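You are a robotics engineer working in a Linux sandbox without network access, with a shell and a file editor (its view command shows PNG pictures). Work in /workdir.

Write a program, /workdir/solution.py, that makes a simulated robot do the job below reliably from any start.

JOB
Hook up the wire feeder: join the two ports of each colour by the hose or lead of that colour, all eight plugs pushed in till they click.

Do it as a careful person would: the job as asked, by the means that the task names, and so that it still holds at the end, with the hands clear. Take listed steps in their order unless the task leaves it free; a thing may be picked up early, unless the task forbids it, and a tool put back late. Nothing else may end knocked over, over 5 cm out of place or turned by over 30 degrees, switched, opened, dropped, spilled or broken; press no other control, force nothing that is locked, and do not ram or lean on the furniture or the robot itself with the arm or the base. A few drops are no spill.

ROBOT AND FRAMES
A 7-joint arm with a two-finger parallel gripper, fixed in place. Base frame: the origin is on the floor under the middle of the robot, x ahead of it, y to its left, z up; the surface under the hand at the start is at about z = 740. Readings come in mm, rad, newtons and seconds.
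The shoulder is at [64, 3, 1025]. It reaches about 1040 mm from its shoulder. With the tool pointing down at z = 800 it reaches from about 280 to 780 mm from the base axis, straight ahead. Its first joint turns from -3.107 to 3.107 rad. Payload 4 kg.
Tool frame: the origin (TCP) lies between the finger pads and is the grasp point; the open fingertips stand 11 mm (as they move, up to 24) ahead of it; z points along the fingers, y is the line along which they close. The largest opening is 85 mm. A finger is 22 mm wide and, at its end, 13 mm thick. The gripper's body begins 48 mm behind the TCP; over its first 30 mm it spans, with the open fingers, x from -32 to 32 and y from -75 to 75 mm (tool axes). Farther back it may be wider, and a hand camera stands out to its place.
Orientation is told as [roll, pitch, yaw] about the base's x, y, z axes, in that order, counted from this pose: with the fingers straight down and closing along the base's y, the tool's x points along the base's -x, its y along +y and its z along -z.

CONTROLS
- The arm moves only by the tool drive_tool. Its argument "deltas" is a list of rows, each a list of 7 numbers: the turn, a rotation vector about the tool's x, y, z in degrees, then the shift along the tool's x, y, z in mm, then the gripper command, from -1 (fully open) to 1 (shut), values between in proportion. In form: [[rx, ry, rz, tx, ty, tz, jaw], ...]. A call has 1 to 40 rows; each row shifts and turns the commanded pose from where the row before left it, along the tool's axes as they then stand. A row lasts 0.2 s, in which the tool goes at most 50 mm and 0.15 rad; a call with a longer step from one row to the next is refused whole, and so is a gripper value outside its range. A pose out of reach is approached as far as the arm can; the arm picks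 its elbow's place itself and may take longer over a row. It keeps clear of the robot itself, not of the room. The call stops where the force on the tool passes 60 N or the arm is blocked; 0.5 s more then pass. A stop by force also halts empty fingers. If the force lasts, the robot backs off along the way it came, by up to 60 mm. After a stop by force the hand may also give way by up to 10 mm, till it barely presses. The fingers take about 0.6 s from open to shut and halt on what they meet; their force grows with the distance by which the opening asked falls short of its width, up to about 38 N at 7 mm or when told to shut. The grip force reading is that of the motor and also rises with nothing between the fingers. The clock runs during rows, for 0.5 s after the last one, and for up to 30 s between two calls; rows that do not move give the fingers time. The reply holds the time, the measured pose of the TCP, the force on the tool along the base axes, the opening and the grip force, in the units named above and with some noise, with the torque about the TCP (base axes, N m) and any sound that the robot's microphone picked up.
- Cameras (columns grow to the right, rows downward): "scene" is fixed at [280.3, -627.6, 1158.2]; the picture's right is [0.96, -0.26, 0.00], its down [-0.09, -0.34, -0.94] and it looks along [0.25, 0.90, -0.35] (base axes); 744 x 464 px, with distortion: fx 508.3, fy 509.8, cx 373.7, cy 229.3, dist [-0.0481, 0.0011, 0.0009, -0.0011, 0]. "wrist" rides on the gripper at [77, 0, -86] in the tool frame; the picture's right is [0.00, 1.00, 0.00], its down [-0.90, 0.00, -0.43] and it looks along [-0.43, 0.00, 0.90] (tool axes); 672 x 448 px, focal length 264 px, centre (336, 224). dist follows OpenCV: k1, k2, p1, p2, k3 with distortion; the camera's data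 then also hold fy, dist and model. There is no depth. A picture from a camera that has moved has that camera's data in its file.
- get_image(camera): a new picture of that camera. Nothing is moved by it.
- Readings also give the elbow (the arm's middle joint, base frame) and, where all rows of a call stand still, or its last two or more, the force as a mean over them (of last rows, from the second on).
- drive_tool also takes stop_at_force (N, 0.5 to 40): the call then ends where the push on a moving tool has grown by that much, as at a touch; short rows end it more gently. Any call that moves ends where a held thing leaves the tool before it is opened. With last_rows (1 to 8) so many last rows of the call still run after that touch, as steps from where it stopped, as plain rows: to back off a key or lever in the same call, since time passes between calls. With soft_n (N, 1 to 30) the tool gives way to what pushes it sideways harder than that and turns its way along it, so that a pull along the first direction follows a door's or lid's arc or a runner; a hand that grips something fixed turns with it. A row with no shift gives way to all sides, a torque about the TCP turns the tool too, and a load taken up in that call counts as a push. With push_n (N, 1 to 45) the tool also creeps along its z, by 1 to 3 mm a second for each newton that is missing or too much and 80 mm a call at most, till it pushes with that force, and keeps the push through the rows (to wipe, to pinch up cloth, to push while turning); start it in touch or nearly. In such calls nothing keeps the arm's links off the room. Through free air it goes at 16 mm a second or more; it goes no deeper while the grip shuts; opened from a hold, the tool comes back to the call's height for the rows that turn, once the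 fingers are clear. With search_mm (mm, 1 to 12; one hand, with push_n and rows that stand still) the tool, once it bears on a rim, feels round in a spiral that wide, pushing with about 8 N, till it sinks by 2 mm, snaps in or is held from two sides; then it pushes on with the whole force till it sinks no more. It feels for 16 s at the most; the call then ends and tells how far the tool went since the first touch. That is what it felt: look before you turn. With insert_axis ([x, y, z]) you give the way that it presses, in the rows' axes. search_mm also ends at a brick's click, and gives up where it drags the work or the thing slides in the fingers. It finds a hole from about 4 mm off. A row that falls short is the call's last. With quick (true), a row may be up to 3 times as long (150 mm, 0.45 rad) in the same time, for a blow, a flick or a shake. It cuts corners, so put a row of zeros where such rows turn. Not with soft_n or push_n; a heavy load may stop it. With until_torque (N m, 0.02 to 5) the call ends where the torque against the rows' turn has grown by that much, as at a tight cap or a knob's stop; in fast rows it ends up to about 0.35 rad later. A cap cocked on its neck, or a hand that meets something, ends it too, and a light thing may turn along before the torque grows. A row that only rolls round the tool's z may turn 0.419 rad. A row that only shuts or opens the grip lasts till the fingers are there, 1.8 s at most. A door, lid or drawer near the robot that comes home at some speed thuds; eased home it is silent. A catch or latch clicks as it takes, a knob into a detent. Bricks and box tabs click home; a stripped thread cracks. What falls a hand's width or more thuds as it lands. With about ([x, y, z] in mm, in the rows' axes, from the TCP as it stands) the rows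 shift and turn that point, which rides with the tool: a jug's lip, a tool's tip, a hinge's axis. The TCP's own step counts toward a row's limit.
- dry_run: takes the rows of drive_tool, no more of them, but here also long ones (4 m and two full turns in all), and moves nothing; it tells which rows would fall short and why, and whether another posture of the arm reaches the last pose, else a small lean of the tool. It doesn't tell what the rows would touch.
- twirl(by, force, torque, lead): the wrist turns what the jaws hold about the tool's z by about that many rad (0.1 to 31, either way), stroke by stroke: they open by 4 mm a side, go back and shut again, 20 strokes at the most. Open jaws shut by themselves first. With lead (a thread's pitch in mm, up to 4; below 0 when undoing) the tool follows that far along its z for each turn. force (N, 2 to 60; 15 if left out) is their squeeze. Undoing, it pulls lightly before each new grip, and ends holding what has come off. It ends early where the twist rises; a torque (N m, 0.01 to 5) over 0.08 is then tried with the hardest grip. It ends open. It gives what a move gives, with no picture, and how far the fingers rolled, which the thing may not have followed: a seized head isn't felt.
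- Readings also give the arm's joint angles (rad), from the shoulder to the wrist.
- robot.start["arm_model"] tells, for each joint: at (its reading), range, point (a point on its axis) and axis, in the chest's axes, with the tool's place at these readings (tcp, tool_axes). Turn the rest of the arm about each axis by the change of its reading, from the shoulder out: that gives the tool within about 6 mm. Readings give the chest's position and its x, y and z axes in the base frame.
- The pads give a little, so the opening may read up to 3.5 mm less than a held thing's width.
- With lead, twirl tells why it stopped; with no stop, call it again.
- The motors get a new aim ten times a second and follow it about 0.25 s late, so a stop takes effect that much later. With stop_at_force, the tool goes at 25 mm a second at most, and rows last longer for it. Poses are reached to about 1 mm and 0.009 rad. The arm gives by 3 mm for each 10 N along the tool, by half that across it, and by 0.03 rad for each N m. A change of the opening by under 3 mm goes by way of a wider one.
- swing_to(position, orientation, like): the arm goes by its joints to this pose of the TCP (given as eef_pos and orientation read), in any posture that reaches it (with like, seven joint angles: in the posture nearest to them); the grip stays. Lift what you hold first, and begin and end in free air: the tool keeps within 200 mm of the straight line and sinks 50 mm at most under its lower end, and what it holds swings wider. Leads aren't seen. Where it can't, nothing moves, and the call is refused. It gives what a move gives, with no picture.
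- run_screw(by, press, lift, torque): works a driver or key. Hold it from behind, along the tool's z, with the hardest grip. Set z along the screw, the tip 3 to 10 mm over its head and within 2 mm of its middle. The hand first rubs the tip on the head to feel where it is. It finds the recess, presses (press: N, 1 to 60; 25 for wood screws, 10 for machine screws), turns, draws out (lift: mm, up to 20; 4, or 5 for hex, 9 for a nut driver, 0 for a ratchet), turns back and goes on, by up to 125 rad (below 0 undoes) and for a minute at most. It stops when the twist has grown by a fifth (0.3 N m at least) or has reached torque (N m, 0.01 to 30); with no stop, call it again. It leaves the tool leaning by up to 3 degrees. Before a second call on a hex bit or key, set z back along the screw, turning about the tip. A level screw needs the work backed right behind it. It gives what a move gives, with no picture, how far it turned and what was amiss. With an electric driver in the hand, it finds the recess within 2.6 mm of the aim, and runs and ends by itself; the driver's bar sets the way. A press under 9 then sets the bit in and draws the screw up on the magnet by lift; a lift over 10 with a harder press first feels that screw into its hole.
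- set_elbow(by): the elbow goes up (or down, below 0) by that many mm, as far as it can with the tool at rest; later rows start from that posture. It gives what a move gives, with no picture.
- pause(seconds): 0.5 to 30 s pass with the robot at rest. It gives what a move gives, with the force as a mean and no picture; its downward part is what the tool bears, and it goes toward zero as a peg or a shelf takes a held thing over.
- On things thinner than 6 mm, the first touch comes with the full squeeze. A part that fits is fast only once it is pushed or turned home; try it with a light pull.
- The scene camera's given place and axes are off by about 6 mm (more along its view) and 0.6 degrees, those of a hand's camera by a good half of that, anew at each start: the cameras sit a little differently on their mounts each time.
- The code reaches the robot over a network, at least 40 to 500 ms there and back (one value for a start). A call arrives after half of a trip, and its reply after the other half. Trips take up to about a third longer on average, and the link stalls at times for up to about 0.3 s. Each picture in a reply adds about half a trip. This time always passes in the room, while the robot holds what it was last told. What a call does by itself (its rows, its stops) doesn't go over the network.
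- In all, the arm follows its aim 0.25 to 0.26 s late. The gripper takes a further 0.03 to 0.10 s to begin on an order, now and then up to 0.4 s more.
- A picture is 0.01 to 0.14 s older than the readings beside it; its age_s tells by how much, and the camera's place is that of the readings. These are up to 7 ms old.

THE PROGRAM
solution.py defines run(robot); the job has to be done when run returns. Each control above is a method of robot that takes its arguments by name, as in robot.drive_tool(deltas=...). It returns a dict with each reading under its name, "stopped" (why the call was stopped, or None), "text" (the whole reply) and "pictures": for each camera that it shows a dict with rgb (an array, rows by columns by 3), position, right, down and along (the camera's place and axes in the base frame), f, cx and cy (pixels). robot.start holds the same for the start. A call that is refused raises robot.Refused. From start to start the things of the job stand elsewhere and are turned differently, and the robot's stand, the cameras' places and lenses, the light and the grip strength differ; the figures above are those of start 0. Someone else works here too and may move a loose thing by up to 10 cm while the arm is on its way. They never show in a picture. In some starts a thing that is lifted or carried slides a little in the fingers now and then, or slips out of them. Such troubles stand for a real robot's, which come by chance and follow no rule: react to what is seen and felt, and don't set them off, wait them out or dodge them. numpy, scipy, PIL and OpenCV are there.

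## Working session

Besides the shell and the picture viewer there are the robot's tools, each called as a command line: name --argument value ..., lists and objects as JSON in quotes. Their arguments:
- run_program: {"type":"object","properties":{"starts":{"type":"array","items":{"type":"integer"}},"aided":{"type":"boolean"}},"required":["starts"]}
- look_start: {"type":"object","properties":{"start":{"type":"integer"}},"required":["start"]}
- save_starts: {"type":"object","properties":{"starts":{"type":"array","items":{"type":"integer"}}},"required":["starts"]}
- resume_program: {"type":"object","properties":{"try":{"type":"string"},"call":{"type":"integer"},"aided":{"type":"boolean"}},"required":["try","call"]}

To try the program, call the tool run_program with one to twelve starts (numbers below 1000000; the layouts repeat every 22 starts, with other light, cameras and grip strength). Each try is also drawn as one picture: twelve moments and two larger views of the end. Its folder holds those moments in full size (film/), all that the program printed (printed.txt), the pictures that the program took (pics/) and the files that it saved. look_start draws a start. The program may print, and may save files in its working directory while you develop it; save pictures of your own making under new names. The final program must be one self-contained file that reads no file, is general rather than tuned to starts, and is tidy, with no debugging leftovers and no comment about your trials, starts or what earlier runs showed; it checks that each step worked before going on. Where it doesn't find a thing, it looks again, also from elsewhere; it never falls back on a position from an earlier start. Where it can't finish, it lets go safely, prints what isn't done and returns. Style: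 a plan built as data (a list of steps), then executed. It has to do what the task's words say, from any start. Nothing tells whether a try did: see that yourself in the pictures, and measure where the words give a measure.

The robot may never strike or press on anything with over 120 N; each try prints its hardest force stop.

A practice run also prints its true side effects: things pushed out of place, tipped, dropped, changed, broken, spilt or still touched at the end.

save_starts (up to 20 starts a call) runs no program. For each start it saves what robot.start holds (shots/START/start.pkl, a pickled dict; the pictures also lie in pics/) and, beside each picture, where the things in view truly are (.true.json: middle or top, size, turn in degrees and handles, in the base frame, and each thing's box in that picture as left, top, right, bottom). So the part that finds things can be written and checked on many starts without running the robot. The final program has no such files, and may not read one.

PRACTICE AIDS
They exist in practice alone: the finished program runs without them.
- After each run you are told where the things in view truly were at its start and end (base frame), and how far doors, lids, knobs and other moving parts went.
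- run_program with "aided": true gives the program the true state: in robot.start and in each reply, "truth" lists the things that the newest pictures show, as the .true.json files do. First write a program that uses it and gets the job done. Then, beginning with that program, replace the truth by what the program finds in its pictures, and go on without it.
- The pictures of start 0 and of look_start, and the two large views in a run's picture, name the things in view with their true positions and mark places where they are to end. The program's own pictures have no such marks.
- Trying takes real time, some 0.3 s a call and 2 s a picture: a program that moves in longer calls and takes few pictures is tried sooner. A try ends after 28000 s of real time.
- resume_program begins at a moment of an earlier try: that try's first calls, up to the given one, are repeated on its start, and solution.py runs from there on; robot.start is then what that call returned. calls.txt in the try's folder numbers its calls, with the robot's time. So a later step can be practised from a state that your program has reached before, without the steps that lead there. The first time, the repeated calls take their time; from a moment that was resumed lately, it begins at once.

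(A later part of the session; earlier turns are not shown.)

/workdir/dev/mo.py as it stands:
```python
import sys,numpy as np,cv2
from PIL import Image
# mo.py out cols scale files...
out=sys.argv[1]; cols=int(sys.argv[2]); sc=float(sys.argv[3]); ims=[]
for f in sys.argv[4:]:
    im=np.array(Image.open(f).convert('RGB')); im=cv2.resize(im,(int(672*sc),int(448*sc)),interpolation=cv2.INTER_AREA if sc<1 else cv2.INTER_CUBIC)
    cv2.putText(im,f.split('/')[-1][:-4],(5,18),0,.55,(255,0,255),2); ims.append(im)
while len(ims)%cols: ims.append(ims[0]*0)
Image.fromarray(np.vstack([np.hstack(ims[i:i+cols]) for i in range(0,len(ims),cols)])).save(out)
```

```bash
mkdir -p /workdir/src; cd /workdir; cat > src/00_head.py <<'E'
"""Hook up the wire feeder: join the two ports of each colour by the lead of that colour.

Lengths are in mm, angles in degrees and forces in N. Places are in the robot's base frame,
or in the panel's: s along the row of ports, d out from its face, z up from the floor.
"""
import itertools
from collections import deque, namedtuple

import cv2
import numpy as np
from scipy import ndimage
from scipy.optimize import least_squares
from scipy.spatial.transform import Rotation

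COLOURS = ("red", "green", "blue", "yellow")
UP = np.array([0.0, 0.0, 1.0])

# The equipment.
BENCH_Z = 740.0
PORT_Z = BENCH_Z + 40.0
RING_RADIUS = 20.5


class Trouble(Exception):
    """A step did not work out. It may be tried again after a new look."""


def unit(vector):
    return np.asarray(vector, float) / np.linalg.norm(vector)


def wrap(angle):
    return (angle + 180.0) % 360.0 - 180.0


def heading(yaw):
    """The level unit vector of a yaw."""
    return np.array([np.cos(np.radians(yaw)), np.sin(np.radians(yaw)), 0.0])


def yaw_of(vector):
    return float(np.degrees(np.arctan2(vector[1], vector[0])))


E
cat > src/10_arm.py <<'E'
# ---------------------------------------------------------------------------------- the arm

TOOL_DOWN = np.diag([-1.0, 1.0, -1.0])
WIDE_OPEN = 85.0


class Pose(namedtuple("Pose", "at yaw tilt")):
    """A pose of the TCP. The camera trails behind the yaw; a tilt swings the fingers forward.

    The yaw is not wrapped: it also tells how far the wrist is wound.
    """

    @property
    def axes(self):
        return Rotation.from_euler("yz", [-self.tilt, self.yaw], degrees=True).as_matrix() @ TOOL_DOWN

    def shifted(self, by):
        return Pose(self.at + by, self.yaw, self.tilt)

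    def towards(self, other, share):
        return Pose(*(a + (b - a) * share for a, b in zip(self, other)))


class Arm:
    """Turns poses into rows for drive_tool and keeps the newest readings."""

    def __init__(self, robot):
        self.robot = robot
        self.width = WIDE_OPEN
        self.yaw = 0.0
        self.note(robot.start)

    def note(self, reply, aim=None):
        """Takes in a reply; aim is the pose that the call was to end at."""
        self.reply = reply
        self.at = np.array(reply["eef_pos"], float)
        self.axes = Rotation.from_euler("xyz", reply["orientation"]).as_matrix() @ TOOL_DOWN
        near = self.yaw if aim is None else aim.yaw
        self.yaw = near + wrap(yaw_of(self.axes[:, 1]) - 90.0 - near)
        self.tilt = float(np.degrees(np.arctan2(self.axes[:, 2] @ heading(self.yaw), -self.axes[2, 2])))
        self.aim_at, self.aim_axes = self.at, self.axes
        if aim is not None and not reply["stopped"] and np.linalg.norm(aim.at - self.at) < 10:
            # The commanded pose cannot be read: it lies between the one asked and the one reached.
            half = Rotation.from_matrix(aim.axes @ self.axes.T).as_rotvec() / 2
            self.aim_at = (aim.at + self.at) / 2
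            self.aim_axes = Rotation.from_rotvec(half).as_matrix() @ self.axes
        return reply

    @property
    def pose(self):
        return Pose(self.at, self.yaw, self.tilt)

    @property
    def opening(self):
        return self.reply["opening"]

    @property
    def force(self):
        return np.array(self.reply.get("mean force", self.reply["force"]), float)

    @property
    def jaw(self):
        return 1.0 - 2.0 * self.width / WIDE_OPEN

    def still(self, count=1):
        return [[0.0] * 6 + [self.jaw]] * count

    def rows(self, poses):
        at, axes, rows = self.aim_at, self.aim_axes, []
        for pose in poses:
            turn = Rotation.from_matrix(axes.T @ pose.axes).as_rotvec(degrees=True)
            rows.append([float(value) for value in (*turn, *(axes.T @ (pose.at - at)), self.jaw)])
            at, axes = pose.at, pose.axes
        return rows

    def between(self, way, step, turn):
        """The poses of a way, one for each row."""
        poses, last = [], self.pose
        for pose in way:
            turned = np.hypot(pose.yaw - last.yaw, pose.tilt - last.tilt)
            count = int(max(np.linalg.norm(pose.at - last.at) / step, turned / turn)) + 1
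            poses += [last.towards(pose, (index + 1) / count) for index in range(count)]
            last = pose
        return poses

    def move(self, *way, step=38.0, turn=6.5, guard=None):
        """Goes along the poses. With guard it stops at that much force. Tells whether it arrived."""
        poses = self.between(way, step, turn)
        options = {"stop_at_force": guard} if guard else {}
        while poses:
            count = max(1, sum(abs(pose.yaw - self.yaw) < 170 for pose in poses[:39]))
            part, poses = poses[:count], poses[count:]
            self.note(self.robot.drive_tool(deltas=self.rows(part) + self.still(), **options), part[-1])
            if self.reply["stopped"] or np.linalg.norm(self.at - part[-1].at) > 15:
                return False
        return True

    def go(self, *way, **options):
        """A move that has to arrive."""
        if not self.move(*way, **options):
            raise Trouble("the arm stopped on its way: %s" % (self.reply["stopped"] or "it fell short"))

    def grip(self, width):
        self.width = width
        self.note(self.robot.drive_tool(deltas=self.still()))

    def swing(self, pose, like):
        orientation = Rotation.from_matrix(pose.axes @ TOOL_DOWN).as_euler("xyz")
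        self.yaw = pose.yaw
        self.note(self.robot.swing_to(position=pose.at.tolist(), orientation=orientation.tolist(), like=like))


# The hand camera has to trail the fingers, and there the wrist's last joint is at its stop
# unless the wrist is turned over. That is done from a pose with the wrist nearly straight.
STRAIGHT_WRIST = (Pose(np.array([560.0, 100.0, 1170.0]), 10.0, 57.0), [0.8, -0.15, 0.55, 2.0, 0.55, 0.28, 2.55])
HOME = (Pose(np.array([480.0, 200.0, 1050.0]), 10.0, 10.0), [-0.23, 0.45, -1.07, 1.53, -2.6, -1.27, -0.73])


E
cat > src/20_view.py <<'E'
# ------------------------------------------------------------------------------ the pictures

# For each colour: the middle and half width of its hues, and its least saturation.
HUES = {"red": (0, 18, 0.42), "green": (137, 27, 0.38), "blue": (221, 16, 0.50), "yellow": (53, 13, 0.54)}
# For each colour: a mix of red, green and blue that is high on it and low on all that is near it.
CONTRAST = {"red": (1.0, -1.0, 0.0), "green": (-1.0, 1.0, 0.0), "blue": (-0.5, -0.5, 1.0), "yellow": (0.5, 0.7, -1.5)}
# Below this row of the picture the fingers are in the way.
CLEAR_ROWS = 245


class View:
    """A picture of the hand camera. The mount corrects the camera's shift, turn and focal length."""

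    def __init__(self, picture, mount):
        self.rgb = picture["rgb"]
        self.centre = np.array([picture["cx"], picture["cy"]], float)
        axes = np.column_stack([picture[name] for name in ("right", "down", "along")])
        self.given = (np.array(picture["position"], float), Rotation.from_matrix(axes).as_matrix(), picture["f"])
        self.remount(mount)
        hsv = cv2.cvtColor(cv2.GaussianBlur(self.rgb.astype(np.float32), (0, 0), 0.6), cv2.COLOR_RGB2HSV)
        hue, saturation, self.value = hsv[..., 0], hsv[..., 1], hsv[..., 2]
        self.masks = {colour: (np.abs(wrap(hue - middle)) < half) & (saturation > least) & (self.value > 35)
                      for colour, (middle, half, least) in HUES.items()}
        self.wood = (hue > 20) & (hue < 85) & (saturation > 0.08) & (saturation < 0.5) & (self.value > 45)

    def remount(self, mount):
        at, axes, focal = self.given
        self.at = at + axes @ mount[:3]
        self.axes = axes @ Rotation.from_rotvec(mount[3:6], degrees=True).as_matrix()
        self.focal = focal + mount[6]

    def project(self, points):
        local = (points - self.at) @ self.axes
        return self.centre + self.focal * local[..., :2] / np.maximum(local[..., 2:], 1.0)

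    def cast(self, pixels, origin, normal):
        """Where the pixels' rays meet a plane."""
        flat = (np.asarray(pixels, float) - self.centre) / self.focal
        rays = np.concatenate([flat, np.ones_like(flat[..., :1])], -1) @ self.axes.T
        return self.at + rays * (((origin - self.at) @ normal) / (rays @ normal))[..., None]

    def contrast(self, colour):
        return cv2.GaussianBlur(self.rgb.astype(np.float32) @ np.float32(CONTRAST[colour]), (0, 0), 0.7)


def sample(image, pixels):
    return ndimage.map_coordinates(image, [pixels[..., 1], pixels[..., 0]], output=float, order=1, cval=0.0)


def find_edges(image, pixels, outward, reach):
    """For each pixel, the place within reach along its normal where the image falls most steeply.

    Gives the places and how far the image falls there (0 where there is no edge).
    """
    offsets = np.arange(-reach - 1.0, reach + 1.01, 0.5)
    profiles = sample(image, pixels[:, None] + outward[:, None] * offsets[:, None])
    fall = profiles[:, :-4] - profiles[:, 4:]
    each, best = np.arange(len(pixels)), fall.argmax(1)
    inner = np.clip(best, 1, fall.shape[1] - 2)
    before, peak, after = (fall[each, inner + shift] for shift in (-1, 0, 1))
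    fine = np.clip((before - after) / np.minimum(2 * (before - 2 * peak + after), -1e-6), -1, 1)
    return pixels + outward * (offsets[inner + 2] + 0.5 * fine)[:, None], np.where(best == inner, peak, 0.0)


E
cat > src/30_panel.py <<'E'
# --------------------------------------------------------------------------------- the panel

Port = namedtuple("Port", "colour at")


class Panel:
    """The face that holds the ports. Its yaw is the way a plug goes in."""

    def __init__(self, yaw, ports):
        self.yaw, self.inward, self.along = yaw, heading(yaw), heading(yaw + 90)
        self.ports = sorted(ports, key=lambda port: port.at @ self.along)
        self.origin = np.mean([port.at for port in ports], 0) * [1, 1, 0]

    def place(self, s, d, z):
        s, d, z = (np.asarray(value, float)[..., None] for value in (s, d, z))
        return self.origin + s * self.along - d * self.inward + z * UP

    def s(self, points):
        return (points - self.origin) @ self.along

    def d(self, points):
        return (self.origin - points) @ self.inward

    def ports_of(self, colour):
        return [port for port in self.ports if port.colour == colour]


def find_rings(view):
    """The ports that a view shows: coloured rings of the right size on a dark ground."""
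    rings = []
    for colour, mask in view.masks.items():
        for outline in cv2.findContours(mask.astype(np.uint8), cv2.RETR_EXTERNAL, cv2.CHAIN_APPROX_NONE)[0]:
            hull = cv2.convexHull(outline)
            if len(hull) < 7:
                continue
            centre, sizes, angle = cv2.fitEllipse(hull)
            if not 0 < min(sizes) <= max(sizes) < 300:
                continue
            at = view.cast(centre, PORT_Z * UP, UP)
            depth = (at - view.at) @ view.axes[:, 2]
            if not 0.8 < max(sizes) * depth / view.focal / (2 * RING_RADIUS) < 1.35:
                continue
            turns = np.linspace(0, 2 * np.pi, 32, endpoint=False)
            spokes = np.column_stack([np.cos(turns), np.sin(turns)]) * sizes / 2
            spokes = spokes @ np.array([heading(angle)[:2], heading(angle + 90)[:2]])
            inside, rim = (sample(mask, centre + spokes * share) for share in (0.45, 0.85))
            ground = np.percentile(sample(view.value, centre + spokes * 1.25), 70)
            if (inside.mean() < 0.25 and rim.mean() > 0.55
                    and ground < 0.7 * np.median(sample(view.value, centre + spokes * 0.85))):
                rings.append(Port(colour, at))
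    return rings


def row_of(rings):
    """The panel that most of these sightings line up on, or None."""
    groups = []
    for ring in rings:
        for group in groups:
            if group[0].colour == ring.colour and np.linalg.norm(group[0].at - ring.at) < 25:
                group.append(ring)
                break
        else:
            groups.append([ring])
    ports = [Port(group[0].colour, np.median([ring.at for ring in group], 0)) for group in groups]
    lines = [[port for port in ports if abs((port.at - a.at) @ np.cross(unit(b.at - a.at), UP)) < 12]
             for a, b in itertools.combinations(ports, 2) if np.linalg.norm(b.at - a.at) > 100]
    ports = max(lines, key=len, default=[])
    if len(ports) < 4:
        return None
    points = np.array([port.at for port in ports])
    inward = np.cross(np.linalg.svd(points - points.mean(0))[2][0], UP)
    return Panel(yaw_of(inward * np.sign(inward @ points.mean(0))), ports)


def ring_edges(view, panel, port, reach):
    """Pixels on the outer edge of a port's ring; none unless nearly all of it is in view."""
    turns = np.linspace(0, 2 * np.pi, 40, endpoint=False)
    spokes = np.outer(np.cos(turns), panel.along) + np.outer(np.sin(turns), UP)
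    pixels = view.project(port.at + RING_RADIUS * spokes)
    tangents = np.roll(pixels, -1, 0) - np.roll(pixels, 1, 0)
    outward = tangents[:, ::-1] * [1, -1] / np.linalg.norm(tangents, axis=1)[:, None]
    outward *= np.sign(np.sum(outward * (pixels - pixels.mean(0))))
    edges, falls = find_edges(view.contrast(port.colour), pixels, outward, reach)
    good = falls > max(8.0, 0.4 * np.median(falls))
    good &= (np.abs(edges[:, 0] - view.centre[0]) < view.centre[0] - 4) & (edges[:, 1] > 3) & (edges[:, 1] < CLEAR_ROWS)
    return edges[good] if good.mean() > 0.85 else edges[:0]


def calibrate(views, panel):
    """Fits the ports and the camera's mount together to the rings in all views.

    Gives the panel, the mount and the remaining misfit in pixels.
    """
    mount = np.zeros(7)
    for reach in (9.0, 4.0, 2.5):
        seen = [(view, index, ring_edges(view, panel, port, reach))
                for view in views for index, port in enumerate(panel.ports)]
        seen = [sighting for sighting in seen if len(sighting[2])]
        if len({index for _, index, _ in seen}) < len(panel.ports):
            raise Trouble("a port's ring is not clear in any picture")

        def unpack(values):
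            yaw, origin = panel.yaw + values[7], panel.origin + values[8] * panel.inward
            return Panel(yaw, [Port(port.colour, origin + s * heading(yaw + 90) + values[9] * UP)
                               for port, s in zip(panel.ports, values[12:])])

        def misfit(values):
            fitted = unpack(values)
            for view in views:
                view.remount(values[:7])
            parts = [values[:7] / [4, 4, 4, 0.4, 0.4, 0.4, 1.0], values[11:12]]
            for view, index, edges in seen:
                centre = fitted.ports[index].at
                spokes = view.cast(edges, centre, fitted.inward) - centre
                lengths = np.linalg.norm(spokes, axis=1)
                gaps = np.linalg.norm(edges - view.project(centre + spokes * (values[10] / lengths)[:, None]), axis=1)
                parts.append(gaps * np.sign(lengths - values[10]) - values[11])
            return np.concatenate(parts)

        start = [*mount, 0, 0, panel.ports[0].at[2], RING_RADIUS, 0, *(panel.s(port.at) for port in panel.ports)]
        fit = least_squares(misfit, start, loss="soft_l1", f_scale=0.4, x_scale="jac", max_nfev=30)
        misfit(fit.x)
        panel, mount = unpack(fit.x), fit.x[:7]
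        calibrate.last = fit.x
    return panel, mount, float(np.median(np.abs(fit.fun)))


E
cat > dev/rec.py <<'E'
import pickle, time as _time
class Rec:
    """Development wrapper: records pictures and calls."""
    def __init__(s, robot):
        s.r=robot; s.start=robot.start; s.Refused=robot.Refused; s.pics=[]; s.f=open('log.txt','w'); s.n=0; s.last=robot.start; s.truth=robot.start.get('truth')
    def say(s,*a): print(f"[{s.n} {s.last['time_s']:.0f}s]",*a,file=s.f,flush=True)
    def __getattr__(s,name):
        def call(**k):
            s.n+=1
            r=getattr(s.r,name)(**k)
            if 'eef_pos' in r:
                s.last=r
                extra=' '.join(f"{a}={b}" for a,b in k.items() if a not in('deltas','insert_axis','like','position','orientation'))
                more=' | '.join(l for l in r['text'].split('\n') if l.startswith(('heard','the tool went','stopped')))
                print(f"   {s.n} {r['time_s']:.1f} {name[:5]} {len(k.get('deltas',[]))} {extra} p{r['eef_pos']} o{np.round(np.degrees(r['orientation']),1).tolist()} F{r['force']} w{r['opening']} q7={r['joint angles'][6]} {more[:150]}",file=s.f,flush=True)
            if name=='get_image':
                p=dict(r['pictures'][k['camera']]); p['jpg']=cv2.imencode('.png',p.pop('rgb'))[1]
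                s.pics.append(dict(n=s.n,cam=k['camera'],pic=p,truth=r.get('truth'),reading={a:s.last[a] for a in('eef_pos','orientation','opening')})); s.truth=r.get('truth')
                print(f"   {s.n} picture {len(s.pics)-1} {k['camera']}",file=s.f,flush=True)
            return r
        return call
    def save(s,**more):
        pickle.dump(dict(pics=s.pics,**more),open('log.pkl','wb'))
E
cat > dev/e7.py <<'E'
def camera_pose(at,yaw,tilt):
    p=Pose(np.zeros(3),yaw,tilt); return Pose(at-p.axes@[77,0,-86],yaw,tilt)
def run(robot):
    robot=Rec(robot)
    try: body(robot)
    finally: robot.save()
def body(robot):
    arm=Arm(robot); mount=np.zeros(7)
    look=lambda: View(robot.get_image(camera='wrist')['pictures']['wrist'],mount)
    arm.swing(*STRAIGHT_WRIST); arm.swing(*HOME)
    arm.go(Pose(np.array([420.,190,1000]),20,20))
    rings=find_rings(look()); P=row_of(rings); robot.say(len(rings),P.yaw,P.origin)
    views=[]
    for s,d,z,yaw,tilt in [(-170,190,930,0,22),(-60,170,900,-35,22),(-230,150,880,35,25),(-20,120,930,0,0),(-30,160,900,35,22),(200,160,900,-35,22),(170,130,880,0,15)]:
        arm.go(camera_pose(P.place(s,d,z),P.yaw+yaw,tilt)); views.append(look())
    P=row_of([r for v in views for r in find_rings(v)]); robot.say(len(P.ports),P.yaw,P.origin)
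    arm.go(arm.pose.shifted(200*UP))
    for s,d,tilt in [(330,250,4),(220,80,-20),(80,250,4),(-60,80,-20),(-200,250,4),(-340,80,-20),(-450,250,4)]:
        arm.go(camera_pose(P.place(s,d,1130),P.yaw,tilt)); look()
    T=[t for t in robot.get_image(camera='scene')['truth'] if 'plug' in t['name']]
    for col in COLOURS:
        t=[t for t in T if t['name'].startswith(col) and P.d(np.array(t['centre']))>70 and np.hypot(*t['centre'][:2])<740]
        if not t: continue
        t=t[0]; c=np.array(t['centre']); yaw=t['yaw']+90; az=yaw_of(c); yaw=az+40+wrap(yaw-az-40)
        if not -130<yaw-az<200: continue
        robot.say(col,c,yaw)
        arm.width=30
        a=camera_pose(c+170*UP-20*heading(yaw),yaw,-15); arm.go(arm.pose._replace(at=arm.at*[1,1,0]+950*UP),a.shifted(100*UP),a); look()
        arm.go(Pose(c+55*UP,yaw,10)); look()
E
cat src/[0-3]*.py dev/rec.py dev/e7.py > solution.py
cat > dev/lib.py <<'E'
import glob,pickle,sys,json
for f in sorted(glob.glob('/workdir/src/*.py')): exec(compile(open(f).read(),f,'exec'))
from PIL import Image
np.set_printoptions(precision=2,suppress=True,linewidth=200)
def load(d):
    L=pickle.load(open(d+'/log.pkl','rb'))
    for p in L['pics']: p['pic']['rgb']=cv2.imdecode(p['pic'].pop('jpg'),1)
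    return L
E
cat > dev/t1.py <<'E'
exec(open('dev/lib.py').read())
for d in sorted(glob.glob('runs/009*'))+['runs/008_start6']:
    L=pickle.load(open(d+'/log.pkl','rb'))
    for r in L:
        v=View(r['pictures']['wrist'],np.zeros(7)); R=find_rings(v); P=row_of(R); print(d,len(R),P and (P.yaw,P.origin,[(p.colour[0],round(P.s(p.at))) for p in P.ports]))
for s in range(24):
    d=pickle.load(open(f'shots/{s}/start.pkl','rb')); v=View(d['pictures']['wrist'],np.zeros(7)); R=find_rings(v); P=row_of(R); print(s,len(R),P and (round(P.yaw,1),P.origin,len(P.ports)))
E
python3 dev/t1.py
```

```text
runs/009_start0 8 (-0.26232317832998575, array([648.89, 198.14,   0.  ]), [('y', -239), ('g', -159), ('g', -86), ('y', -28), ('b', 30), ('r', 88), ('r', 167), ('b', 227)])
runs/009_start1 8 (-0.06390639406211729, array([654.68, 197.39,   0.  ]), [('y', -241), ('g', -160), ('g', -86), ('y', -28), ('b', 31), ('r', 89), ('r', 167), ('b', 228)])
runs/009_start11 8 (0.07701316559987632, array([649.29, 200.64,   0.  ]), [('y', -238), ('g', -158), ('g', -85), ('y', -27), ('b', 30), ('r', 88), ('r', 165), ('b', 225)])
runs/009_start2 8 (0.3494482075825375, array([657.58, 197.38,   0.  ]), [('y', -239), ('g', -159), ('g', -85), ('y', -28), ('b', 30), ('r', 88), ('r', 166), ('b', 226)])
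runs/008_start6 7 (44.78300888564606, array([505.85, 339.71,   0.  ]), [('g', -193), ('g', -120), ('y', -61), ('b', -4), ('r', 54), ('r', 132), ('b', 192)])
runs/008_start6 7 (44.75344570118345, array([552.97, 293.84,   0.  ]), [('y', -205), ('g', -127), ('g', -54), ('y', 4), ('b', 62), ('r', 121), ('r', 199)])
0 5 (-0.4, array([650.36, 125.83,   0.  ]), 5)
1 5 (0.3, array([656.6 , 292.51,   0.  ]), 5)
2 3 None
3 6 (0.1, array([658.95, 220.2 ,   0.  ]), 6)
4 6 (0.0, array([656.8, 265.7,   0. ]), 6)
5 2 None
6 5 (44.9, array([469.66, 376.66,   0.  ]), 5)
7 7 (0.1, array([602.23, 172.88,   0.  ]), 7)
8 5 (0.6, array([645.36, 296.03,   0.  ]), 5)
9 7 (0.3, array([657.59, 195.28,   0.  ]), 7)
10 4 (44.9, array([437.41, 407.01,   0.  ]), 4)
11 5 (0.2, array([648.88, 154.24,   0.  ]), 5)
12 5 (0.3, array([659.57, 298.15,   0.  ]), 5)
13 6 (0.3, array([653.4, 130.2,   0. ]), 6)
14 6 (0.1, array([648.85, 162.82,   0.  ]), 6)
15 8 (-0.2, array([650.62, 196.99,   0.  ]), 8)
16 7 (44.9, array([517.88, 330.22,   0.  ]), 7)
17 3 None
18 5 (-0.3, array([653.37, 293.58,   0.  ]), 5)
19 4 (44.9, array([441.04, 405.91,   0.  ]), 4)
20 8 (-0.1, array([599.7 , 252.83,   0.  ]), 8)
21 4 (44.6, array([443.64, 406.53,   0.  ]), 4)
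22 6 (0.1, array([656.04, 186.83,   0.  ]), 6)
23 5 (0.5, array([651.15, 174.34,   0.  ]), 5)
```

run_program --starts '[1,6,11,21]' --aided true

```text
start 1: the program crashed; ended at 48 s after 20 calls; force stops 0; side effects: none; picture: runs/010_start1/film.png
truly, at the start (base frame, mm): red water hose middle [508.0, 311.0, 744.0]; red hose plug middle [546.0, 469.0, 749.0], turned -12.0 degrees; red hose plug middle [481.0, 151.0, 749.0], turned 168.0 degrees; blue water hose middle [389.0, 362.0, 744.0]; blue hose plug middle [398.0, 555.0, 749.0], turned 2.0 degrees; blue hose plug middle [413.0, 171.0, 749.0], turned -178.0 degrees; green gas hose middle [593.0, -37.0, 746.0]; green hose plug middle [551.0, 121.0, 749.0], turned 19.0 degrees; green hose plug middle [640.0, -193.0, 749.0], turned -167.0 degrees; yellow control lead middle [590.0, -94.0, 744.0]; yellow plug middle [625.0, 94.0, 749.0], turned -5.0 degrees; yellow plug middle [592.0, -286.0, 749.0], turned 176.0 degrees
truly, at the end (base frame, mm): red water hose middle [508.0, 311.0, 744.0]; red hose plug middle [546.0, 469.0, 749.0], turned -12.0 degrees; red hose plug middle [481.0, 151.0, 749.0], turned 168.0 degrees; blue water hose middle [389.0, 362.0, 744.0]; blue hose plug middle [398.0, 555.0, 749.0], turned 2.0 degrees; blue hose plug middle [413.0, 171.0, 749.0], turned -178.0 degrees; green gas hose middle [593.0, -37.0, 746.0]; green hose plug middle [551.0, 121.0, 749.0], turned 19.0 degrees; green hose plug middle [640.0, -193.0, 749.0], turned -167.0 degrees; yellow control lead middle [590.0, -94.0, 744.0]; yellow plug middle [625.0, 94.0, 749.0], turned -5.0 degrees; yellow plug middle [592.0, -286.0, 749.0], turned 176.0 degrees
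Traceback (most recent call last):
  File "solution.py", line 381, in run
    try: body(robot)
         ~~~~^^^^^^^
  File "solution.py", line 395, in body
    arm.go(camera_pose(P.place(s,d,1130),P.yaw,tilt)); look()
    ~~~~~~^^^^^^^^^^^^^^^^^^^^^^^^^^^^^^^^^^^^^^^^^^^
  File "solution.py", line 145, in go
    raise Trouble("the arm stopped on its way: %s" % (self.reply["stopped"] or "it fell short"))
<run_path>.Trouble: the arm stopped on its way: it fell short

start 6: the program crashed; ended at 52 s after 30 calls; force stops 0; side effects: none; picture: runs/010_start6/film.png
truly, at the start (base frame, mm): red water hose middle [362.0, 264.0, 744.0]; red hose plug middle [299.0, 414.0, 749.0], turned 24.0 degrees; red hose plug middle [433.0, 118.0, 749.0], turned -156.0 degrees; blue water hose middle [212.0, 324.0, 744.0]; blue hose plug middle [89.0, 473.0, 749.0], turned 45.0 degrees; blue hose plug middle [359.0, 198.0, 749.0], turned -136.0 degrees; green gas hose middle [709.0, 124.0, 744.0]; green hose plug middle [578.0, 221.0, 749.0], turned 55.0 degrees; green hose plug middle [844.0, 35.0, 749.0], turned -125.0 degrees; yellow control lead middle [614.0, 172.0, 746.0]; yellow plug middle [451.0, 278.0, 749.0], turned 62.0 degrees; yellow plug middle [792.0, 99.0, 749.0], turned -118.0 degrees
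truly, at the end (base frame, mm): red water hose middle [362.0, 264.0, 744.0]; red hose plug middle [299.0, 414.0, 749.0], turned 24.0 degrees; red hose plug middle [433.0, 118.0, 749.0], turned -156.0 degrees; blue water hose middle [212.0, 324.0, 744.0]; blue hose plug middle [89.0, 473.0, 749.0], turned 45.0 degrees; blue hose plug middle [359.0, 198.0, 749.0], turned -136.0 degrees; green gas hose middle [709.0, 124.0, 744.0]; green hose plug middle [578.0, 221.0, 749.0], turned 55.0 degrees; green hose plug middle [844.0, 35.0, 749.0], turned -125.0 degrees; yellow control lead middle [614.0, 172.0, 746.0]; yellow plug middle [451.0, 278.0, 749.0], turned 62.0 degrees; yellow plug middle [792.0, 99.0, 749.0], turned -118.0 degrees
Traceback (most recent call last):
  File "solution.py", line 381, in run
    try: body(robot)
         ~~~~^^^^^^^
  File "solution.py", line 395, in body
    arm.go(camera_pose(P.place(s,d,1130),P.yaw,tilt)); look()
    ~~~~~~^^^^^^^^^^^^^^^^^^^^^^^^^^^^^^^^^^^^^^^^^^^
  File "solution.py", line 145, in go
    raise Trouble("the arm stopped on its way: %s" % (self.reply["stopped"] or "it fell short"))
<run_path>.Trouble: the arm stopped on its way: it fell short

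start 11: the program crashed; ended at 45 s after 20 calls; force stops 0; side effects: none; picture: runs/010_start11/film.png
truly, at the start (base frame, mm): red water hose middle [641.0, 456.0, 744.0]; red hose plug middle [688.0, 611.0, 749.0], turned -15.0 degrees; red hose plug middle [603.0, 298.0, 749.0], turned 165.0 degrees; blue water hose middle [432.0, 347.0, 744.0]; blue hose plug middle [499.0, 529.0, 749.0], turned -15.0 degrees; blue hose plug middle [396.0, 158.0, 749.0], turned 165.0 degrees; green gas hose middle [602.0, 2.0, 744.0]; green hose plug middle [581.0, 163.0, 749.0], turned 9.0 degrees; green hose plug middle [632.0, -158.0, 749.0], turned -171.0 degrees; yellow control lead middle [467.0, 78.0, 744.0]; yellow plug middle [465.0, 271.0, 749.0], turned 6.0 degrees; yellow plug middle [502.0, -112.0, 749.0], turned -175.0 degrees
truly, at the end (base frame, mm): red water hose middle [641.0, 456.0, 744.0]; red hose plug middle [688.0, 611.0, 749.0], turned -15.0 degrees; red hose plug middle [603.0, 298.0, 749.0], turned 165.0 degrees; blue water hose middle [432.0, 347.0, 744.0]; blue hose plug middle [499.0, 529.0, 749.0], turned -15.0 degrees; blue hose plug middle [396.0, 158.0, 749.0], turned 165.0 degrees; green gas hose middle [602.0, 2.0, 744.0]; green hose plug middle [581.0, 163.0, 749.0], turned 9.0 degrees; green hose plug middle [632.0, -158.0, 749.0], turned -171.0 degrees; yellow control lead middle [467.0, 78.0, 744.0]; yellow plug middle [465.0, 271.0, 749.0], turned 6.0 degrees; yellow plug middle [502.0, -112.0, 749.0], turned -175.0 degrees
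Traceback (most recent call last):
  File "solution.py", line 381, in run
    try: body(robot)
         ~~~~^^^^^^^
  File "solution.py", line 395, in body
    arm.go(camera_pose(P.place(s,d,1130),P.yaw,tilt)); look()
    ~~~~~~^^^^^^^^^^^^^^^^^^^^^^^^^^^^^^^^^^^^^^^^^^^
  File "solution.py", line 145, in go
    raise Trouble("the arm stopped on its way: %s" % (self.reply["stopped"] or "it fell short"))
<run_path>.Trouble: the arm stopped on its way: it fell short

start 21: the program crashed; ended at 59 s after 30 calls; force stops 0; side effects: none; picture: runs/010_start21/film.png
truly, at the start (base frame, mm): red water hose middle [358.0, 461.0, 744.0]; red hose plug middle [278.0, 602.0, 749.0], turned 31.0 degrees; red hose plug middle [446.0, 324.0, 749.0], turned -149.0 degrees; blue water hose middle [273.0, 317.0, 744.0]; blue hose plug middle [146.0, 462.0, 749.0], turned 46.0 degrees; blue hose plug middle [423.0, 195.0, 749.0], turned -134.0 degrees; green gas hose middle [633.0, 147.0, 744.0]; green hose plug middle [506.0, 249.0, 749.0], turned 53.0 degrees; green hose plug middle [765.0, 52.0, 749.0], turned -127.0 degrees; yellow control lead middle [566.0, 2.0, 744.0]; yellow plug middle [411.0, 118.0, 749.0], turned 58.0 degrees; yellow plug middle [737.0, -86.0, 749.0], turned -122.0 degrees
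truly, at the end (base frame, mm): red water hose middle [358.0, 461.0, 744.0]; red hose plug middle [278.0, 602.0, 749.0], turned 31.0 degrees; red hose plug middle [446.0, 324.0, 749.0], turned -149.0 degrees; blue water hose middle [273.0, 317.0, 744.0]; blue hose plug middle [146.0, 462.0, 749.0], turned 46.0 degrees; blue hose plug middle [423.0, 195.0, 749.0], turned -134.0 degrees; green gas hose middle [633.0, 147.0, 744.0]; green hose plug middle [506.0, 249.0, 749.0], turned 53.0 degrees; green hose plug middle [765.0, 52.0, 749.0], turned -127.0 degrees; yellow control lead middle [566.0, 2.0, 744.0]; yellow plug middle [411.0, 118.0, 749.0], turned 58.0 degrees; yellow plug middle [737.0, -86.0, 749.0], turned -122.0 degrees
Traceback (most recent call last):
  File "solution.py", line 381, in run
    try: body(robot)
         ~~~~^^^^^^^
  File "solution.py", line 395, in body
    arm.go(camera_pose(P.place(s,d,1130),P.yaw,tilt)); look()
    ~~~~~~^^^^^^^^^^^^^^^^^^^^^^^^^^^^^^^^^^^^^^^^^^^
  File "solution.py", line 145, in go
    raise Trouble("the arm stopped on its way: %s" % (self.reply["stopped"] or "it fell short"))
<run_path>.Trouble: the arm stopped on its way: it fell short
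```

```bash
cd /workdir; cat > dev/t2.py <<'E'
exec(open('dev/lib.py').read())
import time
for d in sorted(glob.glob('runs/010*')):
    L=load(d); V=[View(p['pic'],np.zeros(7)) for p in L['pics'][1:8]]
    P=row_of([r for v in V for r in find_rings(v)]); t=time.time()
    P,m,e=calibrate(V,P); print(d,round(P.yaw,2),P.origin,'z',P.ports[0].at[2].round(2),np.diff([P.s(p.at) for p in P.ports]),'\n   ',m,calibrate.last[10:12],round(e,3),round(time.time()-t,1),[sum(len(ring_edges(v,P,p,2.5))>0 for p in P.ports) for v in V])
E
python3 dev/t2.py; python3 dev/mo.py v/a.png 4 .6 $(ls runs/010_start21/pics/*wrist.png | tail -n +2 | head -20)
```

```text
Traceback (most recent call last):
  File "/workdir/dev/t2.py", line 6, in <module>
    P,m,e=calibrate(V,P); print(d,round(P.yaw,2),P.origin,'z',P.ports[0].at[2].round(2),np.diff([P.s(p.at) for p in P.ports]),'\n   ',m,calibrate.last[10:12],round(e,3),round(time.time()-t,1),[sum(len(ring_edges(v,P,p,2.5))>0 for p in P.ports) for v in V])
          ~~~~~~~~~^^^^^
  File "/workdir/src/30_panel.py", line 100, in calibrate
    raise Trouble("a port's ring is not clear in any picture")
Trouble: a port's ring is not clear in any picture
```

View /workdir/v/a.png

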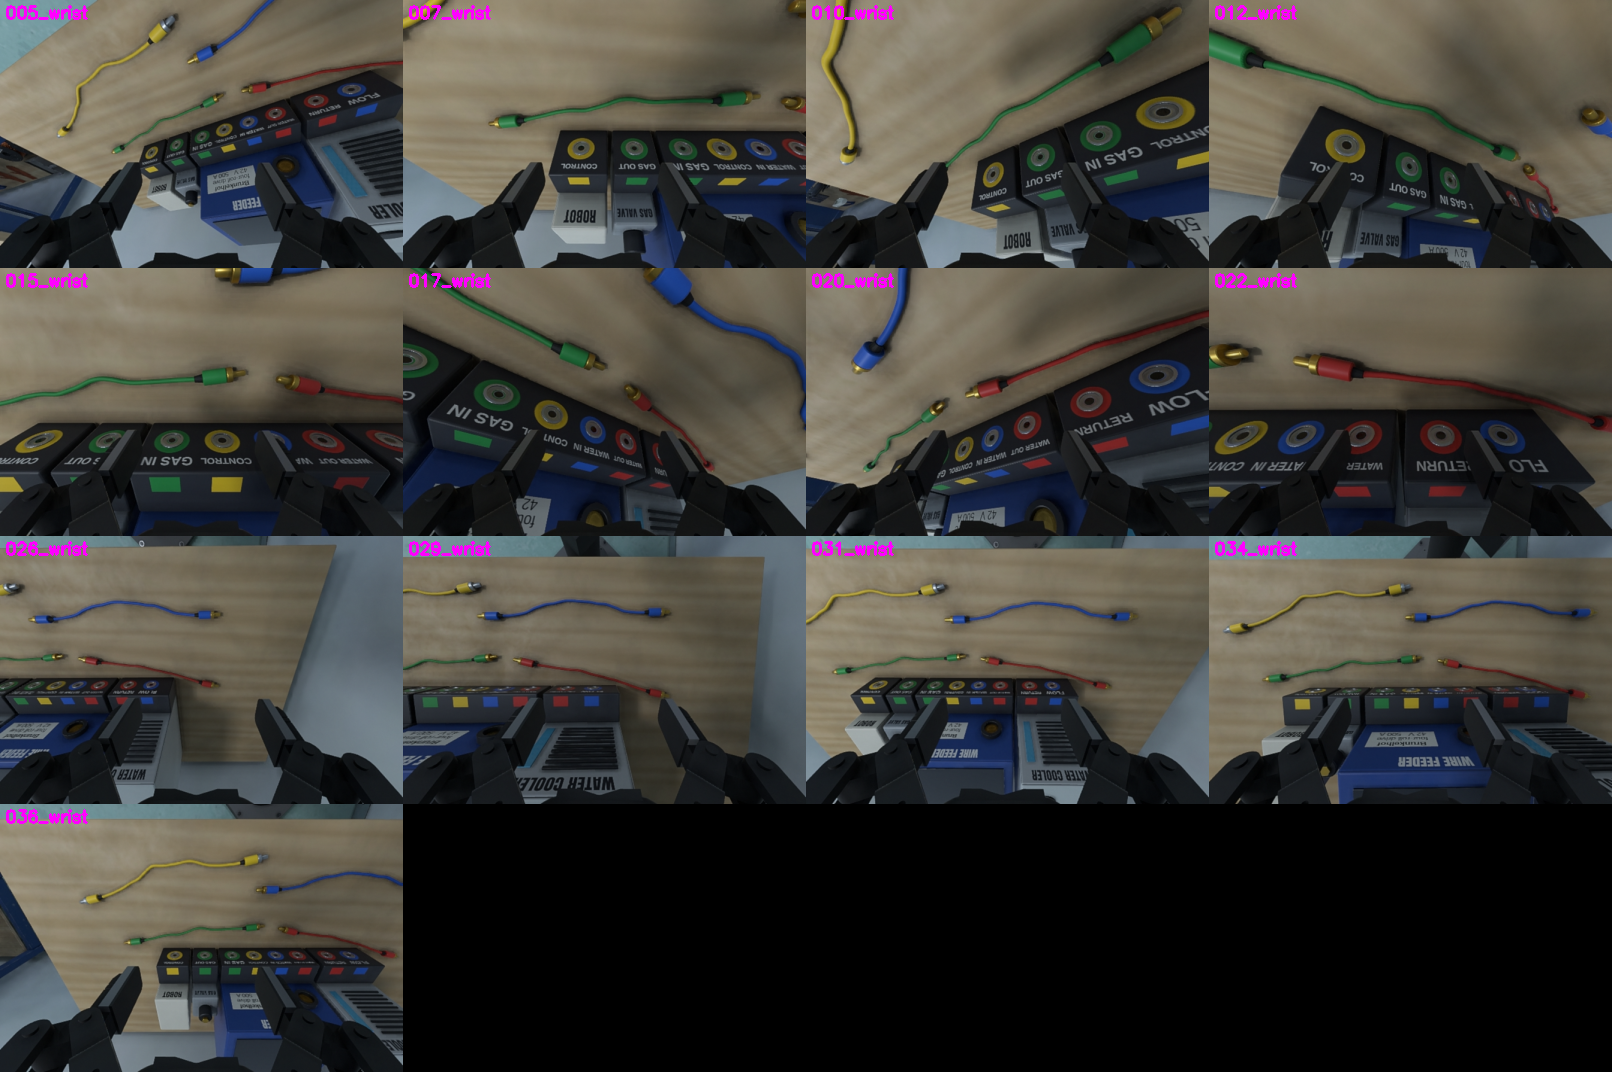

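```bash
cd /workdir && ls && ls src dev runs && cat src/00_head.py src/10_arm.py
```

```text
dev
mont.py
pics
runs
shots
solution.py
src
start0
v
dev:
base.py
col.py
e1.py
e2.py
e3.py
e4.py
e5.py
e6.py
e7.py
kin.py
lib.py
mo.py
rec.py
t1.py
t2.py
tri.py

runs:
002_start1
004_start0
005_start0
006_start0
007_start0
008_start1
008_start10
008_start11
008_start12
008_start17
008_start19
008_start2
008_start21
008_start22
008_start3
008_start5
008_start6
009_start0
009_start1
009_start11
009_start2
010_start1
010_start11
010_start21
010_start6

src:
00_head.py
10_arm.py
20_view.py
30_panel.py
"""Hook up the wire feeder: join the two ports of each colour by the lead of that colour.

Lengths are in mm, angles in degrees and forces in N. Places are in the robot's base frame,
or in the panel's: s along the row of ports, d out from its face, z up from the floor.
"""
import itertools
from collections import deque, namedtuple

import cv2
import numpy as np
from scipy import ndimage
from scipy.optimize import least_squares
from scipy.spatial.transform import Rotation

COLOURS = ("red", "green", "blue", "yellow")
UP = np.array([0.0, 0.0, 1.0])

# The equipment.
BENCH_Z = 740.0
PORT_Z = BENCH_Z + 40.0
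RING_RADIUS = 20.5


class Trouble(Exception):
    """A step did not work out. It may be tried again after a new look."""


def unit(vector):
    return np.asarray(vector, float) / np.linalg.norm(vector)


def wrap(angle):
    return (angle + 180.0) % 360.0 - 180.0


def heading(yaw):
    """The level unit vector of a yaw."""
    return np.array([np.cos(np.radians(yaw)), np.sin(np.radians(yaw)), 0.0])


def yaw_of(vector):
    return float(np.degrees(np.arctan2(vector[1], vector[0])))


# ---------------------------------------------------------------------------------- the arm

TOOL_DOWN = np.diag([-1.0, 1.0, -1.0])
WIDE_OPEN = 85.0


class Pose(namedtuple("Pose", "at yaw tilt")):
    """A pose of the TCP. The camera trails behind the yaw; a tilt swings the fingers forward.

    The yaw is not wrapped: it also tells how far the wrist is wound.
    """

    @property
    def axes(self):
        return Rotation.from_euler("yz", [-self.tilt, self.yaw], degrees=True).as_matrix() @ TOOL_DOWN

    def shifted(self, by):
        return Pose(self.at + by, self.yaw, self.tilt)

    def towards(self, other, share):
        return Pose(*(a + (b - a) * share for a, b in zip(self, other)))


class Arm:
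    """Turns poses into rows for drive_tool and keeps the newest readings."""

    def __init__(self, robot):
        self.robot = robot
        self.width = WIDE_OPEN
        self.yaw = 0.0
        self.note(robot.start)

    def note(self, reply, aim=None):
        """Takes in a reply; aim is the pose that the call was to end at."""
        self.reply = reply
        self.at = np.array(reply["eef_pos"], float)
        self.axes = Rotation.from_euler("xyz", reply["orientation"]).as_matrix() @ TOOL_DOWN
        near = self.yaw if aim is None else aim.yaw
        self.yaw = near + wrap(yaw_of(self.axes[:, 1]) - 90.0 - near)
        self.tilt = float(np.degrees(np.arctan2(self.axes[:, 2] @ heading(self.yaw), -self.axes[2, 2])))
        self.aim_at, self.aim_axes = self.at, self.axes
        if aim is not None and not reply["stopped"] and np.linalg.norm(aim.at - self.at) < 10:
            # The commanded pose cannot be read: it lies between the one asked and the one reached.
            half = Rotation.from_matrix(aim.axes @ self.axes.T).as_rotvec() / 2
            self.aim_at = (aim.at + self.at) / 2
            self.aim_axes = Rotation.from_rotvec(half).as_matrix() @ self.axes
        return reply

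    @property
    def pose(self):
        return Pose(self.at, self.yaw, self.tilt)

    @property
    def opening(self):
        return self.reply["opening"]

    @property
    def force(self):
        return np.array(self.reply.get("mean force", self.reply["force"]), float)

    @property
    def jaw(self):
        return 1.0 - 2.0 * self.width / WIDE_OPEN

    def still(self, count=1):
        return [[0.0] * 6 + [self.jaw]] * count

    def rows(self, poses):
        at, axes, rows = self.aim_at, self.aim_axes, []
        for pose in poses:
            turn = Rotation.from_matrix(axes.T @ pose.axes).as_rotvec(degrees=True)
            rows.append([float(value) for value in (*turn, *(axes.T @ (pose.at - at)), self.jaw)])
            at, axes = pose.at, pose.axes
        return rows

    def between(self, way, step, turn):
        """The poses of a way, one for each row."""
        poses, last = [], self.pose
        for pose in way:
            turned = np.hypot(pose.yaw - last.yaw, pose.tilt - last.tilt)
            count = int(max(np.linalg.norm(pose.at - last.at) / step, turned / turn)) + 1
            poses += [last.towards(pose, (index + 1) / count) for index in range(count)]
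            last = pose
        return poses

    def move(self, *way, step=38.0, turn=6.5, guard=None):
        """Goes along the poses. With guard it stops at that much force. Tells whether it arrived."""
        poses = self.between(way, step, turn)
        options = {"stop_at_force": guard} if guard else {}
        while poses:
            count = max(1, sum(abs(pose.yaw - self.yaw) < 170 for pose in poses[:39]))
            part, poses = poses[:count], poses[count:]
            self.note(self.robot.drive_tool(deltas=self.rows(part) + self.still(), **options), part[-1])
            if self.reply["stopped"] or np.linalg.norm(self.at - part[-1].at) > 15:
                return False
        return True

    def go(self, *way, **options):
        """A move that has to arrive."""
        if not self.move(*way, **options):
            raise Trouble("the arm stopped on its way: %s" % (self.reply["stopped"] or "it fell short"))

    def grip(self, width):
        self.width = width
        self.note(self.robot.drive_tool(deltas=self.still()))

    def swing(self, pose, like):
        orientation = Rotation.from_matrix(pose.axes @ TOOL_DOWN).as_euler("xyz")
        self.yaw = pose.yaw
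        self.note(self.robot.swing_to(position=pose.at.tolist(), orientation=orientation.tolist(), like=like))


# The hand camera has to trail the fingers, and there the wrist's last joint is at its stop
# unless the wrist is turned over. That is done from a pose with the wrist nearly straight.
STRAIGHT_WRIST = (Pose(np.array([560.0, 100.0, 1170.0]), 10.0, 57.0), [0.8, -0.15, 0.55, 2.0, 0.55, 0.28, 2.55])
HOME = (Pose(np.array([480.0, 200.0, 1050.0]), 10.0, 10.0), [-0.23, 0.45, -1.07, 1.53, -2.6, -1.27, -0.73])
```

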